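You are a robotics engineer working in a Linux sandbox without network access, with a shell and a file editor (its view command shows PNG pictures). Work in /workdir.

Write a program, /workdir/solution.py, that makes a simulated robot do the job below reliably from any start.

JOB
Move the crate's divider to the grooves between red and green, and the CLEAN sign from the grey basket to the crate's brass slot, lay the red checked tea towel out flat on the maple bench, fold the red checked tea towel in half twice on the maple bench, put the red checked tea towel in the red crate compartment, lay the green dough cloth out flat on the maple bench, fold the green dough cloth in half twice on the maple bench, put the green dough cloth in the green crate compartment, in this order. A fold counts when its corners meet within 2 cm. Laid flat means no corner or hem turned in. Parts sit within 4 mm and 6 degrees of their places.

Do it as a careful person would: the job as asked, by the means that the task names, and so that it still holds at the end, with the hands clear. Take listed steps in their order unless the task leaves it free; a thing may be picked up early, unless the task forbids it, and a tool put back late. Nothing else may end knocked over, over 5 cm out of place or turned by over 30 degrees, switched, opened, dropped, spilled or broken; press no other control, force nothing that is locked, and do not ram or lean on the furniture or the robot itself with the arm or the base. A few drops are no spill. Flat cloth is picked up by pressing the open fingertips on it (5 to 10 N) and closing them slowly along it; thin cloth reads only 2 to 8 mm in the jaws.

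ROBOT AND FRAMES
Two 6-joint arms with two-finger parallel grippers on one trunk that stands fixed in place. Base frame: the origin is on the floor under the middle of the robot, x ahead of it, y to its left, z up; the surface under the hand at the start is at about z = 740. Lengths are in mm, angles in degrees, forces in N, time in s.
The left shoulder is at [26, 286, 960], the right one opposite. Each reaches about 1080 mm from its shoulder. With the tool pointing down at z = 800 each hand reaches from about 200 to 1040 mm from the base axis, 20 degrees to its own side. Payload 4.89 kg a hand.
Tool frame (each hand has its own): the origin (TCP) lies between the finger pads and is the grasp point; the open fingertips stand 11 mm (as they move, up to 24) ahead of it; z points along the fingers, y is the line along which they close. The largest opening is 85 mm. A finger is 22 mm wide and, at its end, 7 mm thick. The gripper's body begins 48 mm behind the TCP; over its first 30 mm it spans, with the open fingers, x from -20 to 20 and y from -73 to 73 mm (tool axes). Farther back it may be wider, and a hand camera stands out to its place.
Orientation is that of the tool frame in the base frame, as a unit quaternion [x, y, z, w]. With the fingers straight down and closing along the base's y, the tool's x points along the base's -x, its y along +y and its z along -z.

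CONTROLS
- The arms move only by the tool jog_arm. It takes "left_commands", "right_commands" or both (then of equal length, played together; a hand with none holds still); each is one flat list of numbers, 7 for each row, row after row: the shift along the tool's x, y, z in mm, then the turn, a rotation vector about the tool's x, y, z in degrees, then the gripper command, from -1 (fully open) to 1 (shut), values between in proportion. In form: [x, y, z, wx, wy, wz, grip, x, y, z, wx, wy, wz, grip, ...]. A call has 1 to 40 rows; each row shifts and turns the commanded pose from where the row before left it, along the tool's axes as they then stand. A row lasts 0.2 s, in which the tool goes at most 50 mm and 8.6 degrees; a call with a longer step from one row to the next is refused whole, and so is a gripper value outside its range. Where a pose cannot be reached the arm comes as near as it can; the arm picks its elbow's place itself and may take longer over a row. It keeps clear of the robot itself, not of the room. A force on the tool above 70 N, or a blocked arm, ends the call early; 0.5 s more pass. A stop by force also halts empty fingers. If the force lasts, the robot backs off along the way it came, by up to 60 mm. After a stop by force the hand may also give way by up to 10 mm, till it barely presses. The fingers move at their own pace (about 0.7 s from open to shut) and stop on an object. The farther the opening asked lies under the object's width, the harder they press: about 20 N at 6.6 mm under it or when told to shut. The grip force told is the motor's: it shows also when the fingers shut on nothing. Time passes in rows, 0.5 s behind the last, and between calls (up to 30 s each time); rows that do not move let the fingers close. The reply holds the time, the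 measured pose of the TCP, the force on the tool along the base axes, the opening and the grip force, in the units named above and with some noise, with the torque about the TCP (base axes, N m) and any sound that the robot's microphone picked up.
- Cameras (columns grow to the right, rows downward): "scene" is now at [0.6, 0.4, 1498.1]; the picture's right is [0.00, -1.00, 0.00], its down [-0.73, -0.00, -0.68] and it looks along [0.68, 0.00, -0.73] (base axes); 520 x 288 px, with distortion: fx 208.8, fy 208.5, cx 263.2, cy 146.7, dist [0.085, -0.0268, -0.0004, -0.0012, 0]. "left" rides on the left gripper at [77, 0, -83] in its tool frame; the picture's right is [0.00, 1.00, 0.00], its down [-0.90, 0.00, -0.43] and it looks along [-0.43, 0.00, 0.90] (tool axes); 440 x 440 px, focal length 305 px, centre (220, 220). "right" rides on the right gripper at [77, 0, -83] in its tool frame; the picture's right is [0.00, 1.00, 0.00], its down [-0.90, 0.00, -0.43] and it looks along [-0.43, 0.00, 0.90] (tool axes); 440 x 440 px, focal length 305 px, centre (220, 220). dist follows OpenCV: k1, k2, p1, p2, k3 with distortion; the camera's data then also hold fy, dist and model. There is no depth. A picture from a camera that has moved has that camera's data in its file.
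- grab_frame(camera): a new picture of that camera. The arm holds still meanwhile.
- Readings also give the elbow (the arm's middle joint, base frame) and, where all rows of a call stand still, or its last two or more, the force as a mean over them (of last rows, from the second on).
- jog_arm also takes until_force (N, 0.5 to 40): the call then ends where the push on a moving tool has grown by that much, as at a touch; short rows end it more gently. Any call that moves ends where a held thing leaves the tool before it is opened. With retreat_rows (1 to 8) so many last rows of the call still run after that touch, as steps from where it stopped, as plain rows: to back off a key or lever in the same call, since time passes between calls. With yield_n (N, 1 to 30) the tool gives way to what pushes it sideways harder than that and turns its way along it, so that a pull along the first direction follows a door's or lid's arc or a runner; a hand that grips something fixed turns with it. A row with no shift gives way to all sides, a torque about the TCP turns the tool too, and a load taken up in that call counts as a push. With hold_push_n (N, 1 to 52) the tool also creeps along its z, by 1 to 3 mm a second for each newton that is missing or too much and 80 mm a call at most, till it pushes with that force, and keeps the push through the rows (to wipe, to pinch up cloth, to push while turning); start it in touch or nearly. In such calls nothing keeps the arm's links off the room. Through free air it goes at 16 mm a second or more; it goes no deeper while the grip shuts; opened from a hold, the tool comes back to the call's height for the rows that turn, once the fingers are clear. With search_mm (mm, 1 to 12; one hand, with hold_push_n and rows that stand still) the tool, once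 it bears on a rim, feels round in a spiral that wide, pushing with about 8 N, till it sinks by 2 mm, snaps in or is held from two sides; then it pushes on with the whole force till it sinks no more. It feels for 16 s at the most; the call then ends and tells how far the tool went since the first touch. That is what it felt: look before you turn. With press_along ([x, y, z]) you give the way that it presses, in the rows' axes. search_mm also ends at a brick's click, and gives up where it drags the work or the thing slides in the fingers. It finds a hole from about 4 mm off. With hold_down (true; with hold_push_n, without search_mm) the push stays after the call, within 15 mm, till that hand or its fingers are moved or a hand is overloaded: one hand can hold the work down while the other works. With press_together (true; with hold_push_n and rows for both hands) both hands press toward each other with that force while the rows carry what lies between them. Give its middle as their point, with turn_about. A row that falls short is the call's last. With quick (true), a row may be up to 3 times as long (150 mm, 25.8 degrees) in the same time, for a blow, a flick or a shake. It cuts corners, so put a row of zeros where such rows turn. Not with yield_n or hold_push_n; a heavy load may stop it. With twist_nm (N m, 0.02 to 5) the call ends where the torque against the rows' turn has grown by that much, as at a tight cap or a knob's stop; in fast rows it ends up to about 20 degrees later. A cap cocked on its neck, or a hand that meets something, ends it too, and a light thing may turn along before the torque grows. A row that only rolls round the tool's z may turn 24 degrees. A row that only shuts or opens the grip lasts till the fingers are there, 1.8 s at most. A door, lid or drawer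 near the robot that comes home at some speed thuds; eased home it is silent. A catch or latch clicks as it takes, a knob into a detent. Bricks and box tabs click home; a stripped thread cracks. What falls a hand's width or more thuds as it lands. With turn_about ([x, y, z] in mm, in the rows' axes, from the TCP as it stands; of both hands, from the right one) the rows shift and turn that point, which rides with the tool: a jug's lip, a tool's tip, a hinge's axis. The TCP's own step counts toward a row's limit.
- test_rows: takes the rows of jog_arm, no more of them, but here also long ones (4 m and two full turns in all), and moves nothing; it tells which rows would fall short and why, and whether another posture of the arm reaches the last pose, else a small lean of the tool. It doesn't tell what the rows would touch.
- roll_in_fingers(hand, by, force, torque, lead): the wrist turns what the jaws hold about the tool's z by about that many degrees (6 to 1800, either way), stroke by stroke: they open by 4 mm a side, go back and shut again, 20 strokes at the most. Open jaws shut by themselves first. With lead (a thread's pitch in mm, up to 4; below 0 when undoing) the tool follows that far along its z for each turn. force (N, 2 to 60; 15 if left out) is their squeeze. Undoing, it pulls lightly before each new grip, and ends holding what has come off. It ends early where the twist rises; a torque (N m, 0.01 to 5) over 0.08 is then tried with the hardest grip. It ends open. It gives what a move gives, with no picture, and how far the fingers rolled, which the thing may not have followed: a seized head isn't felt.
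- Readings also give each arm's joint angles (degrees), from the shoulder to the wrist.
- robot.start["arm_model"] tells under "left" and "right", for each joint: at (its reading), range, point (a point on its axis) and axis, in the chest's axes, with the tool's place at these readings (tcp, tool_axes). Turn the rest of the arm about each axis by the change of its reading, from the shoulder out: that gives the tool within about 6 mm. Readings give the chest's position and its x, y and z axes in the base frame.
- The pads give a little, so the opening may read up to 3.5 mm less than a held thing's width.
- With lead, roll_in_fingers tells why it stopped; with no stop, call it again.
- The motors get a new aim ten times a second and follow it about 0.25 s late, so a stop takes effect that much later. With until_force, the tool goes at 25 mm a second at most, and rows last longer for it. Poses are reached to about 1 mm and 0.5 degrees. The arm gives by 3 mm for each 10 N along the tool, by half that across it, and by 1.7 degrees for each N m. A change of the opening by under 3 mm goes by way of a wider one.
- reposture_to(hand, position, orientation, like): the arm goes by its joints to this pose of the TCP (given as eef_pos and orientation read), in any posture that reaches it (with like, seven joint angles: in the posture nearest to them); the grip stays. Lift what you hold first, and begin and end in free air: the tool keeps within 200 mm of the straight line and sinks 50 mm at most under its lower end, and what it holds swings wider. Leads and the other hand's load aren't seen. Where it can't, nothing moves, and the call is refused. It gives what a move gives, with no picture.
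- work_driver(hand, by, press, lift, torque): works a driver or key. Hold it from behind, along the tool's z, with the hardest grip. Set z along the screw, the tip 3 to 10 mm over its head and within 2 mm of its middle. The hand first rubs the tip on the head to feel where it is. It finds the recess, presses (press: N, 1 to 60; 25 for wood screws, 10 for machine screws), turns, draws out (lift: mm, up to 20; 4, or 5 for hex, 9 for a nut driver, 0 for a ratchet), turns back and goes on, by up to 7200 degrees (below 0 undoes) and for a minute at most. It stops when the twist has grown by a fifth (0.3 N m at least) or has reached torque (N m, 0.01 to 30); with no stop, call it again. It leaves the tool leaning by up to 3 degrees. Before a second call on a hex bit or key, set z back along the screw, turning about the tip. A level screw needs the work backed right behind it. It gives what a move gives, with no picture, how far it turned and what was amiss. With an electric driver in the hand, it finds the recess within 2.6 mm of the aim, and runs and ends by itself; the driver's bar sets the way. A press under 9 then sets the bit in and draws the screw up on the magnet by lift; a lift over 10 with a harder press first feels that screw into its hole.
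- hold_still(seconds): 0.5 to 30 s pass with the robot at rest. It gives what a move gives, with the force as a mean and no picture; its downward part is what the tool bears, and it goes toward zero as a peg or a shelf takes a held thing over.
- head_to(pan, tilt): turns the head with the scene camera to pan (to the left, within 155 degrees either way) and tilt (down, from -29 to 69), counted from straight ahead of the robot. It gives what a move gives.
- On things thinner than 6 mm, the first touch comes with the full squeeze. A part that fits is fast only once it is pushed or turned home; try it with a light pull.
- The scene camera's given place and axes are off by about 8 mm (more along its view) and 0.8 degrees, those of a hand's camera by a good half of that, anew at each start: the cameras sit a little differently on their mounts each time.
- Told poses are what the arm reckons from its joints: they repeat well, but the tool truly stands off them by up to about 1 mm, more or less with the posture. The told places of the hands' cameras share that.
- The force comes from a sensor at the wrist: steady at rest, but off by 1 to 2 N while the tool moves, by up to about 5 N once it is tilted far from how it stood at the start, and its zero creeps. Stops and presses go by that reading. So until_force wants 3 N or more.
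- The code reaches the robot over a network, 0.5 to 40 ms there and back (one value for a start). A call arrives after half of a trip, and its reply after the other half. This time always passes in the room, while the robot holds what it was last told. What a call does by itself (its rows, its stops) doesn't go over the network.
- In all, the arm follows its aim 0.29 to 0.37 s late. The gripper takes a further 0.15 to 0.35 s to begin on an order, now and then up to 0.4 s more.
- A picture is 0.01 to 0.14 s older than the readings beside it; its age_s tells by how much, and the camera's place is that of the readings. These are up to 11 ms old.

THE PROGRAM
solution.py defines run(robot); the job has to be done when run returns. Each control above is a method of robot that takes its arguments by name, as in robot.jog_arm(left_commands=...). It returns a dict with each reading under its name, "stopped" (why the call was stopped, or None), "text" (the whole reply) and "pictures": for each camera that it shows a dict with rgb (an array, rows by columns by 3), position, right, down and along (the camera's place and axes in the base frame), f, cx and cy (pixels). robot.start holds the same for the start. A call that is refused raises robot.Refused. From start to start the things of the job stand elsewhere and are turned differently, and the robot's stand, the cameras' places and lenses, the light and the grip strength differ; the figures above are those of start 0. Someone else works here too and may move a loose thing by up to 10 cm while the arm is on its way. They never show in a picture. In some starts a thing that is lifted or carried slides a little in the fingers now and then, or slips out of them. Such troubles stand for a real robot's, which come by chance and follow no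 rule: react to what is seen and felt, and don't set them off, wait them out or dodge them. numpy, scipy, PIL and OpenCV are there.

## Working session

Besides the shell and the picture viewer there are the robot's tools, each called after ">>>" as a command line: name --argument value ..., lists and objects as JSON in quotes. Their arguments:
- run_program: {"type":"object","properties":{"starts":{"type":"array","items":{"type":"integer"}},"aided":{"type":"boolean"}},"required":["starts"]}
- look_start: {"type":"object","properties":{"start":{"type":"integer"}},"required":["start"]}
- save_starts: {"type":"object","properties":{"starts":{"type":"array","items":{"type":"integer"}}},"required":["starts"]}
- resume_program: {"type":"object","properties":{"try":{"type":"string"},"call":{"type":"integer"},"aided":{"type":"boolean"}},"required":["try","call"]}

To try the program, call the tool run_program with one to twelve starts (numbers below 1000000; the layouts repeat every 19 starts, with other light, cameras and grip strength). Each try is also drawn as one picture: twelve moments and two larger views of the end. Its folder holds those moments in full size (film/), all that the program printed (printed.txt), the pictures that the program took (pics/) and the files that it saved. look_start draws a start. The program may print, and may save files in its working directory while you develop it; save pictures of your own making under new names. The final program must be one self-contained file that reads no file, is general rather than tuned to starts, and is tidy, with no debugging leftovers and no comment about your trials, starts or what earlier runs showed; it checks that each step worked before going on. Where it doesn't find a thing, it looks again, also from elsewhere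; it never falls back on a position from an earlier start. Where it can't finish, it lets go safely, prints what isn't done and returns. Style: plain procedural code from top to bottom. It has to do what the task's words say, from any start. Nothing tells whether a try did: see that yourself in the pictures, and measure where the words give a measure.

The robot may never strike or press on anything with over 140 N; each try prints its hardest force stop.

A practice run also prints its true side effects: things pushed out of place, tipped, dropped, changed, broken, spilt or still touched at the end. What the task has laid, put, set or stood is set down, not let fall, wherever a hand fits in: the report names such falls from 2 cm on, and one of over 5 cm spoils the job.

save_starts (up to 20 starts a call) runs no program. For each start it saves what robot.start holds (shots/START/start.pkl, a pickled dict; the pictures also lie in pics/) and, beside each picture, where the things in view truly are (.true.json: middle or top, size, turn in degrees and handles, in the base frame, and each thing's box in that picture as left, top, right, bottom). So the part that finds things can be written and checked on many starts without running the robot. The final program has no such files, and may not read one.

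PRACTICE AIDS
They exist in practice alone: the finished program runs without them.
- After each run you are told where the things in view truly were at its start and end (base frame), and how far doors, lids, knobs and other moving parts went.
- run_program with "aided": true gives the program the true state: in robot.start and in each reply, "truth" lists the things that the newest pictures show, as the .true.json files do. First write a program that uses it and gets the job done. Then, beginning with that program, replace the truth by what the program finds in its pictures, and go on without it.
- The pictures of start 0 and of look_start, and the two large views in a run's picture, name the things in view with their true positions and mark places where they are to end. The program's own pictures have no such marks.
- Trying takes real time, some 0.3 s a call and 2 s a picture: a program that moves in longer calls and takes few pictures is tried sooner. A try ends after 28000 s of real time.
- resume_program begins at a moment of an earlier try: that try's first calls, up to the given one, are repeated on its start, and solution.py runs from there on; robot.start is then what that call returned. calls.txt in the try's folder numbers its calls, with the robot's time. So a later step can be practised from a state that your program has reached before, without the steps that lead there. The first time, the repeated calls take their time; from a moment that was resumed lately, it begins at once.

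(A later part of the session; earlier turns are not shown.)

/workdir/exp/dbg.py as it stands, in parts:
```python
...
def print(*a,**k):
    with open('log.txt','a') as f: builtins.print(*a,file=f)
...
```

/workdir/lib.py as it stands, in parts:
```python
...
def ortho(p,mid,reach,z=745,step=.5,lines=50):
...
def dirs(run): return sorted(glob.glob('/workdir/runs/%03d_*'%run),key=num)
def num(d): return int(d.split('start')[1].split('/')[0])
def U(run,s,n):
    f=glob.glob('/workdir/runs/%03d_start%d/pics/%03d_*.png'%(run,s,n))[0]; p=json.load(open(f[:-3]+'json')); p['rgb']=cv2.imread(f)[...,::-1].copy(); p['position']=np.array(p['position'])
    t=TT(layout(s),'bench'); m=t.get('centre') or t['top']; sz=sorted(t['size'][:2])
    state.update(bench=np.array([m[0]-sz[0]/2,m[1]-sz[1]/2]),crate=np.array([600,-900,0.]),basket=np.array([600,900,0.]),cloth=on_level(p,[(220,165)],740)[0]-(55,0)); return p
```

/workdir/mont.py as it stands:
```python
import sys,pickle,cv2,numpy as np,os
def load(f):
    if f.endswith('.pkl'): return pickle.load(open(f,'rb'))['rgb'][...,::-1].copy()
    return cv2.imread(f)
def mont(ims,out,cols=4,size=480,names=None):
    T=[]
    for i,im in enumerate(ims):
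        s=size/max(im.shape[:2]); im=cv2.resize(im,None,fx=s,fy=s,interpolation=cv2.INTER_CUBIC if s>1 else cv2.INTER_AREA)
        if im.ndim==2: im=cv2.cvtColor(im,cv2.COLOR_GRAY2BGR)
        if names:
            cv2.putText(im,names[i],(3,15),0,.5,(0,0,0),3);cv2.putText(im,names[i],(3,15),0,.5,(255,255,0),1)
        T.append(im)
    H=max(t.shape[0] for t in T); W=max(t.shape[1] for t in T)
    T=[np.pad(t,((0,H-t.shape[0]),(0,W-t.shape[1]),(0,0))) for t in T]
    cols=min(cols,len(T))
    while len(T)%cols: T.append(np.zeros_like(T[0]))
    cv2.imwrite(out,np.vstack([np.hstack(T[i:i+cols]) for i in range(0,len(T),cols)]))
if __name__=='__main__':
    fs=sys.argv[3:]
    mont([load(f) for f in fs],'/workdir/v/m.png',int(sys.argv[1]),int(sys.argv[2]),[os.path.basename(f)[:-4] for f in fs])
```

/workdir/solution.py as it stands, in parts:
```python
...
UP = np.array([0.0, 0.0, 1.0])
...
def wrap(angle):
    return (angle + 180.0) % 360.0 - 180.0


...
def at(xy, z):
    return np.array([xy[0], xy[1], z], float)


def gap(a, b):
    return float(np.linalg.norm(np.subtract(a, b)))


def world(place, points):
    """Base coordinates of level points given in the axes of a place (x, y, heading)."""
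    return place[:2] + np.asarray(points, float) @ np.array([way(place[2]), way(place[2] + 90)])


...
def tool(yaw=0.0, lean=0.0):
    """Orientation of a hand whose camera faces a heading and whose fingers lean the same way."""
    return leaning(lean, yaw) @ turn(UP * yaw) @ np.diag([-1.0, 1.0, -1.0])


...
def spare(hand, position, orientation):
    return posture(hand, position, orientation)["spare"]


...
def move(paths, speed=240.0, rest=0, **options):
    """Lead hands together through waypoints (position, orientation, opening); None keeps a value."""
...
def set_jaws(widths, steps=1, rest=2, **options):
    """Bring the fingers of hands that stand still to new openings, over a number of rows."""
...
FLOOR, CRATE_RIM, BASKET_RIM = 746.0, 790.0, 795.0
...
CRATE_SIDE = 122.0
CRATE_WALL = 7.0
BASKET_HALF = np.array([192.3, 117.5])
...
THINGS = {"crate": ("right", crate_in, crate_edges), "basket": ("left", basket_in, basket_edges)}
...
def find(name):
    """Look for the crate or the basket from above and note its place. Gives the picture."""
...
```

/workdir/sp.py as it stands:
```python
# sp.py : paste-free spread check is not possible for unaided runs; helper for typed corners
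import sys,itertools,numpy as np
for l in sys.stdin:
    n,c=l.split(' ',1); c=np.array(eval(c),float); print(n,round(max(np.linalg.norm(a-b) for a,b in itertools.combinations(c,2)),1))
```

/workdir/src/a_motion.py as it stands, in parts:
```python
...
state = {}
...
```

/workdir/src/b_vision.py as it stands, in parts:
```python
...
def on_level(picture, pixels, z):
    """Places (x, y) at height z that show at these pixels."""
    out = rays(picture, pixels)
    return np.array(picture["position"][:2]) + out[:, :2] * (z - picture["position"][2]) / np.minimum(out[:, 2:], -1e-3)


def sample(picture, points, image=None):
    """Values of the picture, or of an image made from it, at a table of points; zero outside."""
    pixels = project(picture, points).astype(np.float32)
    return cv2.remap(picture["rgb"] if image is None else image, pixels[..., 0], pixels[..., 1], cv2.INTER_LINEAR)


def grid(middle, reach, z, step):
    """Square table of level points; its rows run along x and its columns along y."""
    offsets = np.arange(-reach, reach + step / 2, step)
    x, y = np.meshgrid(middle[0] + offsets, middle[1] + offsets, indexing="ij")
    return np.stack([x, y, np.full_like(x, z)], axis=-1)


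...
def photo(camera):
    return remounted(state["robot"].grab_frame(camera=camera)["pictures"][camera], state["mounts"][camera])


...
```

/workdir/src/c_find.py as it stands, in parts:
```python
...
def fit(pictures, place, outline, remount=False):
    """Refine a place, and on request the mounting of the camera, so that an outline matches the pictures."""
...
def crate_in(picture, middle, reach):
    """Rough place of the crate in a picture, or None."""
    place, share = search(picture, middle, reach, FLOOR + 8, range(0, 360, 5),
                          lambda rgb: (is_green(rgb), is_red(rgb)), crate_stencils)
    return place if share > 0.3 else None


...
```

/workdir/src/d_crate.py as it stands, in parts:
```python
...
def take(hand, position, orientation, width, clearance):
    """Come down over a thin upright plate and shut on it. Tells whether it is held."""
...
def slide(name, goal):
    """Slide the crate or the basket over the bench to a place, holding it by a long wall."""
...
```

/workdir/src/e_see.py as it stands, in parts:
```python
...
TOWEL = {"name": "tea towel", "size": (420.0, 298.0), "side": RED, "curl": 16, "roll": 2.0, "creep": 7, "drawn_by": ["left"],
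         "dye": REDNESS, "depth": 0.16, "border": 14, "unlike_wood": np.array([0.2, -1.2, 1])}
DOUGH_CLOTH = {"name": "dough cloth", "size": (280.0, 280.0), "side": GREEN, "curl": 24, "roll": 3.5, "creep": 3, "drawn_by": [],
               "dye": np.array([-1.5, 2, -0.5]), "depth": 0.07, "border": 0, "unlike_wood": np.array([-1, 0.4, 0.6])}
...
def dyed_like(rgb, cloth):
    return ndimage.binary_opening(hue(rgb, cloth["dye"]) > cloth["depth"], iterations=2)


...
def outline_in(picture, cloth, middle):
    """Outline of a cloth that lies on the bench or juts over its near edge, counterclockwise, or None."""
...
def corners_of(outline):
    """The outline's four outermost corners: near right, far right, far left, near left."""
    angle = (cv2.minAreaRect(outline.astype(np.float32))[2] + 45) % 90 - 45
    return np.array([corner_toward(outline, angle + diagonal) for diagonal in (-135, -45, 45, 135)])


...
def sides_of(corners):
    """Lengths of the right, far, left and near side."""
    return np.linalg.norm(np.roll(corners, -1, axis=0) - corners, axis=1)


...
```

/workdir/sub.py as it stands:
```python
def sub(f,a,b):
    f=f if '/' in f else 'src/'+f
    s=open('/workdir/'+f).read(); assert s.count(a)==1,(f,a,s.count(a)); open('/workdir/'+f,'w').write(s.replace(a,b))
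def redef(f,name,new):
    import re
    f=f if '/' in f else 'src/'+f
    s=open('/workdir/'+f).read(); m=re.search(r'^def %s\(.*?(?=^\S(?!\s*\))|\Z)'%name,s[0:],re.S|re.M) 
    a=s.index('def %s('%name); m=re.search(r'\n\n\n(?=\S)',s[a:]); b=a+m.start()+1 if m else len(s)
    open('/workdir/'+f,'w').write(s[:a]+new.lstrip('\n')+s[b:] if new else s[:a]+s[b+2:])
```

```bash
cd /workdir && python3 sp.py <<'E' | paste - - 
370t [[673,-358,747],[673,-351,757],[675,-359,758],[670,-360,750]]
g [[862,-337,752],[859,-329,747],[860,-334,749],[862,-333,750]]
371t [[649,-393,749],[644,-384,760],[646,-389,760],[649,-392,751]]
g [[831,-384,752],[833,-379,747],[837,-387,749],[833,-381,750]]
372t [[960,-503,747],[961,-494,754],[956,-499,752],[958,-504,751]]
g [[864,-315,752],[882,-310,747],[873,-317,748],[875,-315,750]]
373t [[745,-333,752],[745,-345,749],[738,-344,747],[730,-334,757]]
g [[740,-150,754],[724,-140,747],[729,-138,749],[731,-146,749]]
374t [[785,-596,751],[781,-588,748],[786,-584,747],[791,-586,755]]
g [[716,-401,755],[721,-406,747],[719,-407,748],[721,-400,750]]
375t [[751,-548,747],[745,-547,770],[758,-540,748],[752,-546,749]]
g [[883,-403,753],[877,-394,747],[882,-398,749],[880,-396,750]]
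376t [[779,-383,747],[789,-380,755],[781,-385,751],[781,-385,749]]
g [[877,-543,755],[875,-531,747],[869,-537,749],[877,-548,747]]
377t [[667,-404,752],[657,-404,749],[656,-395,747],[661,-395,758]]
g [[470,-363,755],[457,-361,747],[460,-367,749],[470,-366,747]]
378t [[650,-362,752],[649,-350,748],[653,-349,747],[643,-349,758]]
g [[821,-429,754],[827,-428,747],[826,-430,749],[825,-425,750]]
379t [[960,-349,755],[951,-354,753],[949,-349,750],[949,-346,757]]
g [[782,-441,755],[777,-437,747],[780,-440,749],[782,-434,749]]
380t [[748,-574,751],[733,-583,747],[734,-577,747],[732,-574,760]]
g [[911,-491,753],[912,-484,747],[913,-487,749],[909,-486,750]]
381t [[856,-265,747],[850,-263,761],[857,-262,750],[857,-265,749]]
g [[659,-331,754],[651,-325,747],[660,-337,747],[673,-326,748]]
E
cat uv.py rp.py; tail -42 runs/068_start376/calls.txt | tr '\n' ';' | sed 's/ s / /g; s/jog_arm/j/g; s/grab_frame/G/g'
```

```text
370t 12.2	g 9.9
371t 15.1	g 9.2
372t 11.4	g 19.3
373t 20.2	g 20.1
374t 12.7	g 10.7
375t 26.5	g 12.4
376t 13.2	g 17.1
377t 15.1	g 15.4
378t 15.9	g 9.3
379t 12.1	g 10.2
380t 18.4	g 9.3
381t 15.4	g 22.0
# uv.py RUN start from to cols size : cloth views of an unaided run (last of each see), seen from above
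exec(open('/workdir/lib.py').read())
run=int(sys.argv[1]); cols,size=int(sys.argv[2]),int(sys.argv[3]); ims=[]
for spec in sys.argv[4:]:
  s,a,b=(list(map(int,spec.split(',')))+[0,999])[:3]
  fs=sorted(glob.glob('runs/%03d_start%d/pics/*_right.png'%(run,s))); N=lambda f:int(f.split('/')[-1][:3])
  ps=[dict(json.load(open(f[:-3]+'json')),n=N(f),file=f) for f in fs]
  for p in ps: p['position']=np.array(p['position']); p['m']=on_level(p,[(220,165)],740)[0]
  ps=[p for p in ps if p['n']>60 and abs(p['m'][1])<230 and p['position'][2]>1080]
  for p,q in zip(ps,ps[1:]+[None]):
    if (q and q['n']-p['n']<=3) or not a<=p['n']<=b: continue
    p['rgb']=cv2.imread(p['file'])[...,::-1].copy(); r=290 if p['position'][2]>1190 else 210
    im,_=ortho(p,p['m']-(55,0),r,744,2*r/size,0); cv2.putText(im,'%d #%d'%(s,p['n']),(3,14),0,.5,(255,0,0),1); ims.append(im)
mont(ims,'/workdir/v/m.png',cols,size)
# rp.py RUN cols size start,from,to ... : raw pictures of an unaided run
import sys,glob,cv2,numpy as np
from mont import mont
run,cols,size=map(int,sys.argv[1:4]); ims=[]
for spec in sys.argv[4:]:
    s,a,b=map(int,spec.split(','))
    for f in sorted(glob.glob('runs/%03d_start%d/pics/*.png'%(run,s))):
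        n=f.split('/')[-1]
        if a<=int(n[:3])<=b: im=(255*(cv2.imread(f)/255.)**.8).astype(np.uint8); cv2.putText(im,'%d %s'%(s,n[:5]),(3,20),0,.7,(255,0,0),2); ims.append(im)
mont(ims,'/workdir/v/m.png',cols,size)
239 567.0 j;240 568.6 j;241 569.8 j;242 572.6 j;243 574.4 j;244 578.0 j;245 578.0 G;246 581.5 j;247 583.1 j;248 584.3 j;249 585.7 j;250 587.3 j;251 590.9 j;252 590.9 G;253 593.6 j;254 593.6 G;255 598.2 j;256 599.8 j;257 601.2 j;258 602.7 j;259 604.3 j;260 607.9 j;261 607.9 G;262 610.6 j;263 610.6 G;264 615.3 j;265 616.9 j;266 618.2 j;267 619.6 j;268 621.2 j;269 624.8 j;270 624.8 G;271 627.5 j;272 627.5 G;273 632.4 j;274 634.0 j;275 635.4 j;276 636.7 j;277 637.9 j;278 641.5 j;279 641.5 G;280 644.4 j;
```

```bash
cd /workdir
cat > fin.txt <<'E'
370 88 [619,-248] [[673,-358,747],[673,-351,757],[675,-359,758],[670,-360,750]] [808,-257] [[862,-337,752],[859,-329,747],[860,-334,749],[862,-333,750]]
371 81 [602,-278] [[649,-393,749],[644,-384,760],[646,-389,760],[649,-392,751]] [787,-303] [[831,-384,752],[833,-379,747],[837,-387,749],[833,-381,750]]
372 -144 [1009,-389] [[960,-503,747],[961,-494,754],[956,-499,752],[958,-504,751]] [889,-224] [[864,-315,752],[882,-310,747],[873,-317,748],[875,-315,750]]
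373 172 [628,-386] [[745,-333,752],[745,-345,749],[738,-344,747],[730,-334,757]] [657,-196] [[740,-150,754],[724,-140,747],[729,-138,749],[731,-146,749]]
374 -150 [849,-485] [[785,-596,751],[781,-588,748],[786,-584,747],[791,-586,755]] [751,-317] [[716,-401,755],[721,-406,747],[719,-407,748],[721,-400,750]]
375 129 [642,-502] [[751,-548,747],[745,-547,770],[758,-540,748],[752,-546,749]] [790,-379] [[883,-403,753],[877,-394,747],[882,-398,749],[880,-396,750]]
376 19 [865,-293] [[779,-383,747],[789,-380,755],[781,-385,751],[781,-385,749]] [926,-463] [[877,-543,755],[875,-531,747],[869,-537,749],[877,-548,747]]
377 -90 [607,-290] [[667,-404,752],[657,-404,749],[656,-395,747],[661,-395,758]] [408,-292] [[470,-363,755],[457,-361,747],[460,-367,749],[470,-366,747]]
378 58 [655,-231] [[650,-362,752],[649,-350,748],[653,-349,747],[643,-349,758]] [813,-337] [[821,-429,754],[827,-428,747],[826,-430,749],[825,-425,750]]
379 -53 [841,-302] [[960,-349,755],[951,-354,753],[949,-349,750],[949,-346,757]] [692,-416] [[782,-441,755],[777,-437,747],[780,-440,749],[782,-434,749]]
380 108 [648,-495] [[748,-574,751],[733,-583,747],[734,-577,747],[732,-574,760]] [831,-441] [[911,-491,753],[912,-484,747],[913,-487,749],[909,-486,750]]
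381 -61 [751,-201] [[856,-265,747],[850,-263,761],[857,-262,750],[857,-265,749]] [576,-300] [[659,-331,754],[651,-325,747],[660,-337,747],[673,-326,748]]
E
cat > fin.py <<'E'
import numpy as np,itertools,sys
lo=int(sys.argv[1]) if len(sys.argv)>1 else 0
for k in (0,1):
  for l in open('fin.txt'):
    w=l.split(); 
    if int(w[0])<lo: continue
    m=np.array(eval(w[2+2*k]),float); c=np.array(eval(w[3+2*k]),float); a=np.radians(float(w[1])-90)
    R=np.array([[np.cos(a),np.sin(a)],[-np.sin(a),np.cos(a)]]); q=(c[:,:2]-m)@R.T; q*=np.sign(q.mean(0)); q-=q.mean(0)
    print('tg'[k],w[0],'S%5.1f'%max(np.linalg.norm(x-y) for x,y in itertools.combinations(c,2)),' '.join('(%3d,%3d,%2d)'%(round(x),round(y),z-747) for (x,y),z in zip(q,c[:,2])))
E
python3 fin.py; python3 rp.py 68 5 380 376,225,262
```

```text
t 370 S 12.2 (  0,  1, 0) (  0, -6,10) (  2,  2,11) ( -3,  3, 3)
t 371 S 15.1 (  3,  3, 2) ( -4, -5,13) ( -1,  0,13) (  2,  2, 4)
t 372 S 11.4 (  3,  1, 0) ( -4, -5, 7) ( -2,  2, 5) (  3,  3, 4)
t 373 S 20.2 (  7,  5, 5) ( -5,  6, 2) ( -5, -1, 0) (  4,-10,10)
t 374 S 12.7 (  6,  4, 4) ( -3,  4, 1) ( -4, -2, 0) (  0, -6, 8)
t 375 S 26.5 ( -2,  2, 0) ( -6, -3,23) (  8,  0, 1) (  0,  1, 2)
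t 376 S 13.2 ( -1,  3, 0) ( -1, -7, 8) (  1,  2, 4) (  1,  2, 2)
t 377 S 15.1 (  7,  5, 5) ( -3,  4, 2) ( -4, -4, 0) (  1, -4,11)
t 378 S 15.9 (  6,  7, 5) ( -1, -2, 1) (  2, -5, 0) ( -7,  0,11)
t 379 S 12.1 (  6,  4, 8) ( -4,  3, 6) ( -2, -2, 3) (  0, -5,10)
t 380 S 18.4 ( 12,  1, 4) ( -5,  5, 0) ( -3, -1, 0) ( -4, -4,13)
t 381 S 15.4 (  0,  2, 0) ( -4, -3,14) (  3, -1, 3) (  1,  2, 2)
g 370 S  9.9 (  1,  4, 5) ( -2, -4, 0) ( -1,  1, 2) (  1,  0, 3)
g 371 S  9.2 ( -2,  2, 5) ( -1, -4, 0) (  4,  4, 2) ( -1, -2, 3)
g 372 S 19.3 ( -5,  8, 5) (  2, -9, 0) (  2,  2, 1) (  1, -1, 3)
g 373 S 20.1 ( -5, 10, 7) (  2, -7, 0) (  5, -3, 2) ( -2,  0, 2)
g 374 S 10.7 ( -4,  2, 8) (  3,  0, 0) (  3,  2, 1) ( -2, -3, 3)
g 375 S 12.4 ( -1,  6, 6) (  0, -5, 0) (  1,  1, 2) (  1, -2, 3)
g 376 S 17.1 (  4, -1, 8) ( -8, -3, 0) ( -4,  4, 2) (  9,  0, 0)
g 377 S 15.4 (  6, -1, 8) ( -7, -3, 0) ( -4,  3, 2) (  6,  2, 0)
g 378 S  9.3 ( -3,  3, 7) (  2, -1, 0) (  2,  1, 2) ( -1, -3, 3)
g 379 S 10.2 (  0,  3, 8) ( -2, -3, 0) ( -1,  1, 2) (  4, -2, 2)
g 380 S  9.3 ( -1,  4, 6) (  2, -3, 0) (  2,  1, 2) ( -2, -2, 3)
g 381 S 22.0 ( -2,  0, 7) ( -6, -9, 0) ( -4,  6, 0) ( 13,  3, 1)
```

View /workdir/v/m.png

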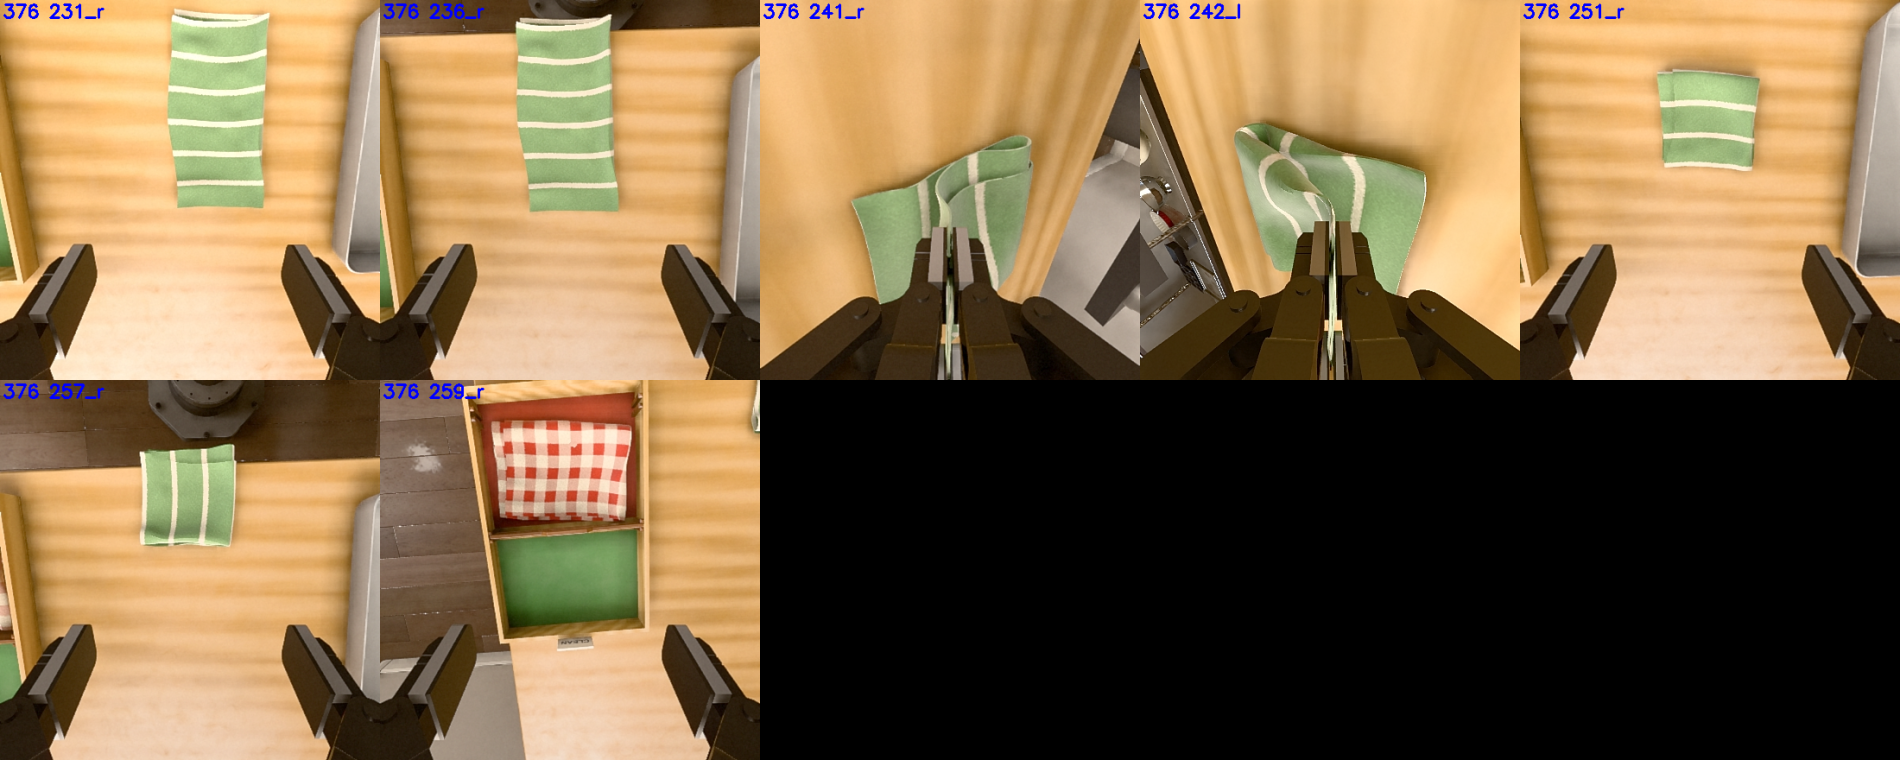

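```bash
cd /workdir && cat src/c_find.py
```

```text
# ---------------------------------------------------------------- finding the bench, the crate and the basket
# A place is (x, y, heading). The crate's lies between the middle grooves and points to the green end;
# the basket's lies in its middle and points to the sign's pocket.

FLOOR, CRATE_RIM, BASKET_RIM = 746.0, 790.0, 795.0
RED, GREEN = -1, 1
CRATE_ENDS = {RED: 200.0, GREEN: 176.0}
CRATE_SIDE = 122.0
CRATE_WALL = 7.0
BASKET_HALF = np.array([192.3, 117.5])
STRIP, END_GROOVES = 10.0, -174.0
SLOT, POCKET = 188.5, 199.2
DIVIDER_HALF, DIVIDER_TOP, SIGN_TOP = 120.5, 812.0, 816.0
GREENNESS, REDNESS, WARMTH = np.array([-1, 1, 0]), np.array([1, -2, 1]), np.array([1, 0, -1])


def hue(rgb, kind):
    """How strongly each pixel has a kind of colour, whatever its brightness."""
    return (rgb @ kind.astype(np.float32)) / (rgb.sum(axis=-1, dtype=np.float32) + 30)


def is_green(rgb):
    return (hue(rgb, GREENNESS) > 0.035) & (rgb[..., 1] > 1.08 * rgb[..., 2])


def is_red(rgb):
    return (hue(rgb, REDNESS) > 0.16) & (rgb[..., 2] > 0.4 * rgb[..., 1])


def is_wood(rgb):
    """Where wood shows, or glare on it."""
    plain = (hue(rgb, GREENNESS) < -0.02) & (hue(rgb, REDNESS) < 0.06) & (rgb[..., 0] > 50)
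    usual = np.median(hue(rgb, WARMTH)[plain] if plain.any() else 1)
    return plain & (hue(rgb, WARMTH) > 0.55 * usual) | (rgb[..., :2].min(axis=-1) > 215) & (rgb[..., 0] > 243)


def within(points, half):
    return (np.abs(points) < half).all(axis=-1)


def search(picture, middle, reach, z, angles, layers, stencils):
    """Place at which stencils best match layers of the picture seen from above, and the share that matches."""
    table = grid(middle, reach + 270, z, 6)
    seen = [layer.astype(np.float32) for layer in layers(sample(picture, table))]
    best = (-np.inf, None)
    for angle in angles:
        shapes = [shape.astype(np.float32) for shape in
                  stencils(local(np.array([0, 0, angle]), grid((0, 0), 270, z, 6)[..., :2]))]
        score = sum(cv2.matchTemplate(layer, shape, cv2.TM_CCORR) for layer, shape in zip(seen, shapes))
        row, column = np.unravel_index(score.argmax(), score.shape)
        share = score.max() / sum(shape.clip(0).sum() for shape in shapes)
        if share > best[0]:
            best = (share, at(table[row + 45, column + 45], angle))
    return best[1], best[0]


def crate_stencils(points):
    inside = np.array([CRATE_ENDS[GREEN], CRATE_SIDE])
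    return [2.0 * (within(points, inside) & (side * points[..., 0] > 0)) - within(points, inside + 35)
            for side in (GREEN, RED)]


def basket_stencils(points):
    return [1.0 * within(points, BASKET_HALF + 22) - 2.0 * within(points, BASKET_HALF) + 0.9 * within(points, BASKET_HALF - 25)]


def crate_edges(eye):
    """Rows (u, v, z, outward u, outward v, colour) on the outlines of the painted floors, as seen from a place."""
    width = CRATE_SIDE
    rows = []
    for side, length in CRATE_ENDS.items():
        for v in np.arange(-108, 109, 6):
            if state["divider"] is None or side * state["divider"] < 50:
                rows.append((side * length, v, FLOOR if side * eye[0] < length else CRATE_RIM, side, 0, side))
            if state["divider"] == END_GROOVES or side * eye[0] > 25:
                rows.append((side * STRIP, v, FLOOR, -side, 0, side))
        for u, wall in itertools.product(np.arange(24, 150, 5), (1, -1)):
            rows.append((side * u, wall * width, FLOOR if wall * eye[1] < width else CRATE_RIM, 0, wall, side))
    return np.array([row for row in rows if row[5] == GREEN or not state["filled"]], float)


def basket_edges(eye):
    """Rows like those of the crate, on the outline of the basket's rim against the bench."""
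    length, width = BASKET_HALF
    rows = []
    for side in (1, -1):
        if side * eye[1] < width + 20:
            rows += [(u, side * width, BASKET_RIM, 0, side, 0) for u in np.arange(-160, 161, 8)]
        if side * eye[0] < length + 20:
            rows += [(side * length, v, BASKET_RIM, side, 0, 0) for v in np.arange(-88, 89, 4) if side < 0 or abs(v) > 44]
    return np.array(rows, float)


def trace(picture, place, edges, span):
    """Those edges that show within a span of where a place puts them, and their pixels."""
    steps = np.linspace(-span - 4, span + 4, 81)
    lines = world(place, edges[:, None, :2] + edges[:, None, 3:5] * steps[:, None])
    lines = np.dstack([lines, np.repeat(edges[:, 2:3], len(steps), axis=1)])
    rgb = sample(picture, lines, picture["rgb"].astype(np.float32))
    colour = edges[:, 5:]
    light = rgb.sum(axis=-1).mean(axis=1, keepdims=True) + 30
    value = np.select([colour > 0, colour < 0], [rgb @ GREENNESS / light, rgb @ REDNESS / light], -hue(rgb, WARMTH))
    pitch = steps[1] - steps[0]
    fall = -ndimage.gaussian_filter1d(value, 1.5 / pitch, order=1, mode="nearest") / pitch
    peak = fall[:, 1:-1].argmax(axis=1) + 1
    before, top, after = (fall[np.arange(len(edges)), peak + k] for k in (-1, 0, 1))
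    offset = steps[peak] + pitch * np.clip((after - before) / (4 * top - 2 * before - 2 * after + 1e-9), -1, 1)
    good = (top > 0.012) & (np.abs(offset) < span) & (rgb.max(axis=-1).min(axis=1) > 5)
    found = np.column_stack([world(place, edges[:, :2] + edges[:, 3:5] * offset[:, None]), edges[:, 2]])
    return edges[good], project(picture, found[good])


def fit(pictures, place, outline, remount=False):
    """Refine a place, and on request the mounting of the camera, so that an outline matches the pictures."""
    def misses(values, traces):
        error = values[3:] if remount else np.zeros(6)
        parts = [error / [15, 15, 15, 1.5, 1.5, 1.5] * span / 3, (values[:3] - place) / 200]
        for picture, (edges, pixels) in zip(pictures, traces):
            if len(edges):
                points = local(values[:3], on_level(remounted(picture, error), pixels, edges[:, 2:3]))
                parts.append(((points - edges[:, :2]) * edges[:, 3:5]).sum(axis=1))
        return np.concatenate(parts)

    values = np.concatenate([place, np.zeros(6 * remount)])
    for span in (24, 14, 6, 3):
        seen = [remounted(picture, values[3:]) if remount else picture for picture in pictures]
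        models = [outline(local(values[:3], picture["position"][:2])) for picture in seen]
        traces = [trace(picture, values[:3], edges, span) for picture, edges in zip(seen, models)]
        values = optimize.least_squares(misses, values, args=(traces,), loss="cauchy", f_scale=span / 5).x
    shown = sum(within(project(picture, np.column_stack([world(values[:3], edges[:, :2]), edges[:, 2]])) - 220, 215).sum()
                for picture, edges in zip(seen, models))
    share = (np.abs(misses(values, traces)[9:]) < 2.5).sum() / max(shown, 80)
    return values[:3], values[3:], share


def crate_in(picture, middle, reach):
    """Rough place of the crate in a picture, or None."""
    place, share = search(picture, middle, reach, FLOOR + 8, range(0, 360, 5),
                          lambda rgb: (is_green(rgb), is_red(rgb)), crate_stencils)
    return place if share > 0.3 else None


def basket_in(picture, middle, reach):
    """Rough place of the basket in a picture, or None."""
    place, share = search(picture, middle, reach, BASKET_RIM - 10, range(90, 270, 4),
                          lambda rgb: (is_wood(rgb),), basket_stencils)
    return place if share > 0.15 else None


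def bench_in(picture, crate):
    """x of the bench's near edge and y of its right edge, or None."""
    table = grid((750, -100), 900, BENCH, 5)
    rgb = sample(picture, table)
    usual = np.median(rgb[130:170, 170:230], axis=(0, 1))
    wood = is_wood(rgb) & (rgb[..., 0] > 0.62 * usual[0]) & (hue(rgb, WARMTH) > 0.75 * hue(usual, WARMTH))
    wood |= within(local(crate, table[..., :2]), (215, 140))
    stencil = np.full((56, 136), -2.0, np.float32)
    stencil[16:, 16:] = 1
    score = cv2.matchTemplate(wood.astype(np.float32), stencil, cv2.TM_CCORR)[:140, :150]
    row, column = np.unravel_index(score.argmax(), score.shape)
    return table[row + 16, column + 16, :2] if score.max() > 0.25 * (stencil > 0).sum() else None


def near_edge_in(picture, middle):
    """x of the bench's near edge round about a place, or None."""
    table = grid(middle, 45, BENCH, 0.5)
    light = ndimage.gaussian_filter1d(np.median(sample(picture, table)[..., 0], axis=1), 3, order=1)
    return table[light.argmax(), 0, 0] if light.max() > 3 else None


def shows_red_end(picture, crate):
    """Whether the red floor shows behind the end grooves, so that the divider cannot stand in them."""
    band = [[at(world(crate, (END_GROOVES - u, v)), FLOOR) for v in range(-90, 91, 10)] for u in (8, 14)]
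    return (hue(sample(picture, np.array(band)), REDNESS) > 0.18).mean() > 0.4


THINGS = {"crate": ("right", crate_in, crate_edges), "basket": ("left", basket_in, basket_edges)}


def overview():
    """Rough places of the bench's corner, the crate and the basket, from the head's camera."""
    for pan, aside in ((None, 400), (0, 330), (-20, 450), (20, 450)):
        travel({hand: (at((600, side * aside), 1200), tool()) for hand, side in zip(HANDS, (1, -1))}, OPEN, rest=1)
        if pan is not None:
            state["robot"].head_to(pan=pan, tilt=48)
        picture = photo("scene")
        found = {"crate": crate_in(picture, (750, -100), 500), "basket": basket_in(picture, (650, 330), 330)}
        found["bench"] = None if found["crate"] is None else bench_in(picture, found["crate"])
        if all(place is not None for place in found.values()):
            return found
    raise RuntimeError("the " + " and the ".join(name for name in found if found[name] is None) + " cannot be seen")


def survey():
    """Find the bench, the crate and the basket, and learn from them how the hands' cameras sit."""
    for extra in (0, 60, 120):
        rough = overview()
        state["divider"] = END_GROOVES
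        pictures = {name: [] for name in THINGS}
        for yaw, distance, aside in ((-70, 510, 0), (0, 340, 100), (0, 340, -100), (70, 450, 0)):
            travel({hand: viewpoint(hand, at(rough[name][:2] + (aside, 0), 765), distance + extra, yaw)
                    for name, (hand, _, _) in THINGS.items()}, rest=2)
            for name, (hand, _, _) in THINGS.items():
                state["mounts"][hand] = np.zeros(6)
                pictures[name].append(photo(hand))
        shares = []
        for name, (hand, finder, outline) in THINGS.items():
            place = finder(pictures[name][0], rough[name], 130)
            state[name], state["mounts"][hand], share = fit(
                pictures[name], rough[name] if place is None else place, outline, remount=True)
            shares.append(share)
        if min(shares) > 0.8:
            state["bench"] = rough["bench"] + (state["crate"] - rough["crate"])[:2]
            state["homes"] = {name: state[name] for name in THINGS}
            return
    raise RuntimeError("the crate and the basket cannot be measured")


def find(name):
    """Look for the crate or the basket from above and note its place. Gives the picture."""
    hand, finder, outline = THINGS[name]
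    middle = state[name]
    for yaw, distance in ((0, 440), (50, 520), (-50, 500), (0, 480)):
        picture = look(hand, at(middle, 765), distance, yaw)
        place = finder(picture, middle, 150)
        if place is not None:
            place, _, share = fit([picture], place, outline)
            if share > 0.4 and gap(place[:2], middle[:2]) < 60:
                state[name] = place
                return picture
        middle = overview()[name] if place is None else place
    raise RuntimeError(f"the {name} cannot be found")
```

```bash
cd /workdir && python3 rp.py 68 6 310 376,268,400; python3 - <<'E'
exec(open('lib.py').read())
state.update(divider=0,filled=True)
for f in sorted(glob.glob('runs/068_start376/pics/*right.png'))[-11:]:
    n=int(f.split('/')[-1][:3]); p=U(68,376,n); m=on_level(p,[(220,165)],760)[0]
    r=crate_in(p,m,150)
    if r is not None: a,_,s=fit([p],r,crate_edges); print(n,m.round(),r.round(),a.round(),round(s,2))
E
```

```text
271 [ 721. -478.] [ 721. -484.    0.] [ 731. -481.    0.] 0.94
278 [ 872. -386.] [ 818. -326.  315.] [ 827. -331.  314.] 0.96
280 [ 819. -337.] [ 819. -319.  315.] [ 831. -330.  314.] 0.96
288 [ 872. -385.] [ 872. -325.  295.] [ 875. -315.  294.] 0.51
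295 [ 873. -389.] [ 873. -329.  295.] [ 875. -317.  294.] 0.64
297 [ 865. -326.] [ 877. -320.  295.] [ 887. -338.  295.] 0.94
305 [ 872. -389.] [ 872. -329.  295.] [ 875. -318.  294.] 0.63
307 [ 865. -324.] [ 877. -324.  295.] [ 887. -339.  295.] 0.94
314 [ 871. -388.] [ 871. -328.  295.] [ 875. -318.  293.] 0.58
316 [ 865. -329.] [ 877. -329.  295.] [ 886. -339.  295.] 0.94
324 [ 871. -385.] [ 883. -367.  290.] [ 887. -359.  288.] 0.66
```

View /workdir/v/m.png

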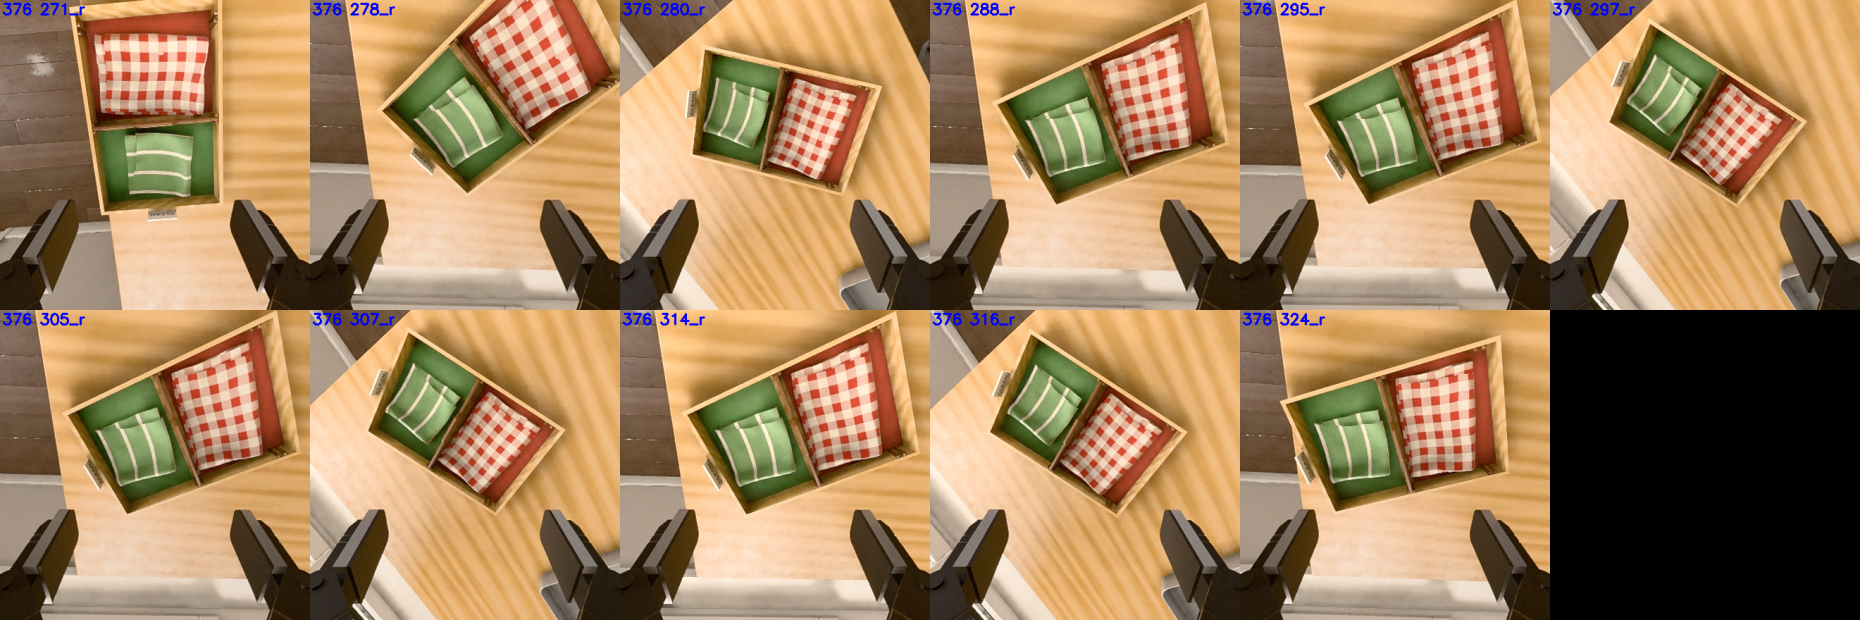

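```bash
cd /workdir && cat > /tmp/ed.py <<'E'
from sub import *
f='src/d_crate.py'
redef(f,'slide','''def slide(name, goal):
    """Slide the crate or the basket to a place, holding it by a long wall: first near the middle, then where it lags most."""
    hand = THINGS[name][0]
    side, rim, spots = {"crate": (CRATE_SIDE + CRATE_WALL / 2, CRATE_RIM, (-130, -85, -38, 38, 85, 130)),
                        "basket": (BASKET_HALF[1] - 2, BASKET_RIM, (0, 60, 120))}[name]
    for attempt in range(12):
        change = at(goal[:2] - state[name][:2], wrap(goal[2] - state[name][2]))
        if max(np.linalg.norm(change[:2]), 2 * abs(change[2]) + 3) < min(15 + 4 * attempt, 35):
            return
        change[2] += np.clip(change[2], -5, 5) * min(attempt, 1)
        count = int(max(np.linalg.norm(change[:2]) / 22, abs(change[2]) / 6)) + 1
        places = [state[name] + change * part for part in np.linspace(0, 1, count + 1)]
        plans = []
        for u, v, flip in itertools.product(spots, (side, -side), (0, 180)):
            path = [(at(world(place, (u, v)), rim + 6), tool(place[2] + flip), None) for place in places]
            ease = min(spare(hand, position + UP * 80, orientation) for position, orientation, _ in path)
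            if attempt:
                merit = min(ease, 5) * 10 + gap(path[0][0], path[-1][0]) * 5
            else:
                merit = min(ease, 30) * 10 - abs(u) - abs(path[0][0][1]) / 9
            plans.append((merit - abs(wrap(places[0][2] + flip)) / 4, path))
        path = max(plans, key=lambda plan: plan[0])[1]
        if take(hand, *path[0][:2], 26, 24):
            move({hand: path[1:]}, speed=130)
            set_jaws({hand: 26}, rest=0)
            state[name] = np.array(goal, float)
        find(name)
    raise RuntimeError(f"the {name} cannot be moved")
''')
E
PYTHONPATH=/workdir python3 /tmp/ed.py; sed -n 1007p solution.py; python3 uv.py 68 10 190 378 380 375
```

```text
DOUGH_CLOTH = {"name": "dough cloth", "size": (280.0, 280.0), "side": GREEN, "curl": 24, "roll": 3.5, "creep": 3, "drawn_by": [],
```

View /workdir/v/m.png

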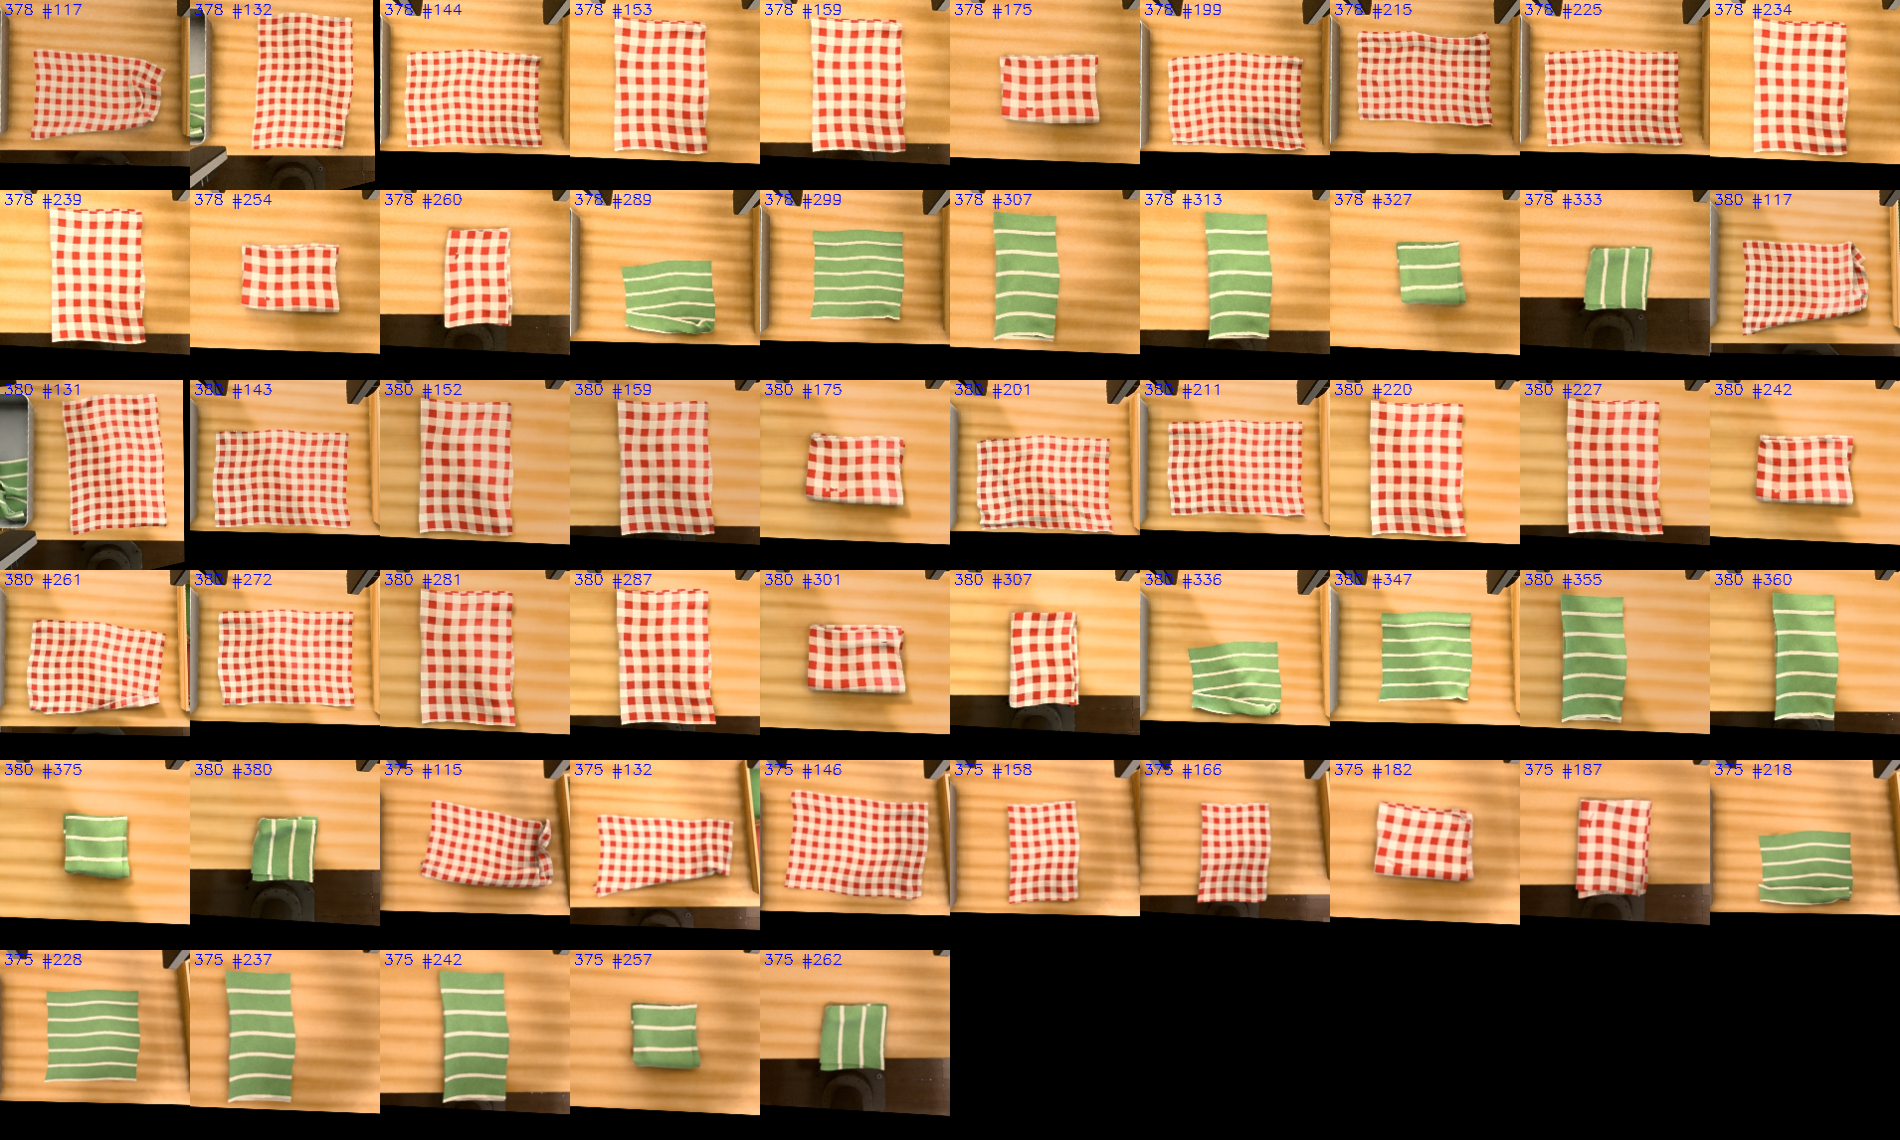

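```bash
cd /workdir && cat > pk2.py <<'E'
# pk2.py RUN t|g size starts : last F1, F2 and pre-stow views of unaided runs with side excesses
exec(open('/workdir/lib.py').read())
run=int(sys.argv[1]); cl=TOWEL if sys.argv[2]=='t' else DOUGH_CLOTH; size=int(sys.argv[3]); ims=[]; show=list(map(int,sys.argv[4:]))
for d in dirs(run):
  s=num(d); fs=sorted(glob.glob(d+'/pics/*_right.png')); N=lambda f:int(f.split('/')[-1][:3])
  ps=[dict(json.load(open(f[:-3]+'json')),n=N(f),file=f) for f in fs]
  for p in ps: p['position']=np.array(p['position']); p['m']=on_level(p,[(220,165)],740)[0]
  ps=[p for p in ps if p['n']>100 and abs(p['m'][1])<230 and 1080<p['position'][2]]
  ps=[p for p,q in zip(ps,ps[1:]+[None]) if not(q and q['n']-p['n']<=3)]
  state.update(crate=np.array([0,-2000,0]),basket=np.array([0,2000,0]),bench=np.array([200,-600])); out=[]
  for p in ps[::-1]:
    p=dict(U(run,s,p['n']),m=p['m'],n=p['n']); rgb=sample(p,grid(p['m']-(50,0),60,744,3))
    if dyed_like(rgb,cl).mean()<.1: continue
    out.append(p)
    if len(out)==4: break
  txt=''
  for p,k in ((out[3],1),(out[1],2)):
    o=outline_in(p,cl,p['m']); c=corners_of(o); txt+=' F%d %s'%(k,np.round(sides_of(c)-np.array(cl['size'][::-1]*2)/((k,2)*2)).astype(int))
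    if s in show:
      r=np.ptp(o,axis=0).max()/2+14; im,px=ortho(p,c.mean(0),r,745,2*r/size,0); cv2.putText(im,'%d'%s,(3,14),0,.5,(255,0,0),1); ims.append(im)
  print(s,txt)
mont(ims,'/workdir/v/m.png',6,size)
E
python3 pk2.py 68 g 310 372 373 381 376 377 370 371 375 374
```

```text
370  F1 [-1  1  2 -6] F2 [-3  0 -8  4]
371  F1 [ 7  3 10 -3] F2 [1 1 4 9]
372  F1 [ 4  1  8 -5] F2 [ 0  6 -3  5]
373  F1 [-2  0  1 -6] F2 [-4  4 -5  4]
374  F1 [ 5  4 13 -3] F2 [1 5 1 8]
375  F1 [ 5  3 11  0] F2 [ 1  4 -2  9]
376  F1 [ 2  0  2 -5] F2 [-3 -1 -1  8]
377  F1 [1 3 8 1] F2 [-1  2 -1  6]
378  F1 [-2 -2  1 -8] F2 [-3 -2 -2  3]
379  F1 [-2  0  1 -5] F2 [-4 -2 -8  2]
380  F1 [-4 -2  4 -9] F2 [-3  1 -8  1]
381  F1 [-7 -2 -2 -3] F2 [-2 -4 -3 14]
```

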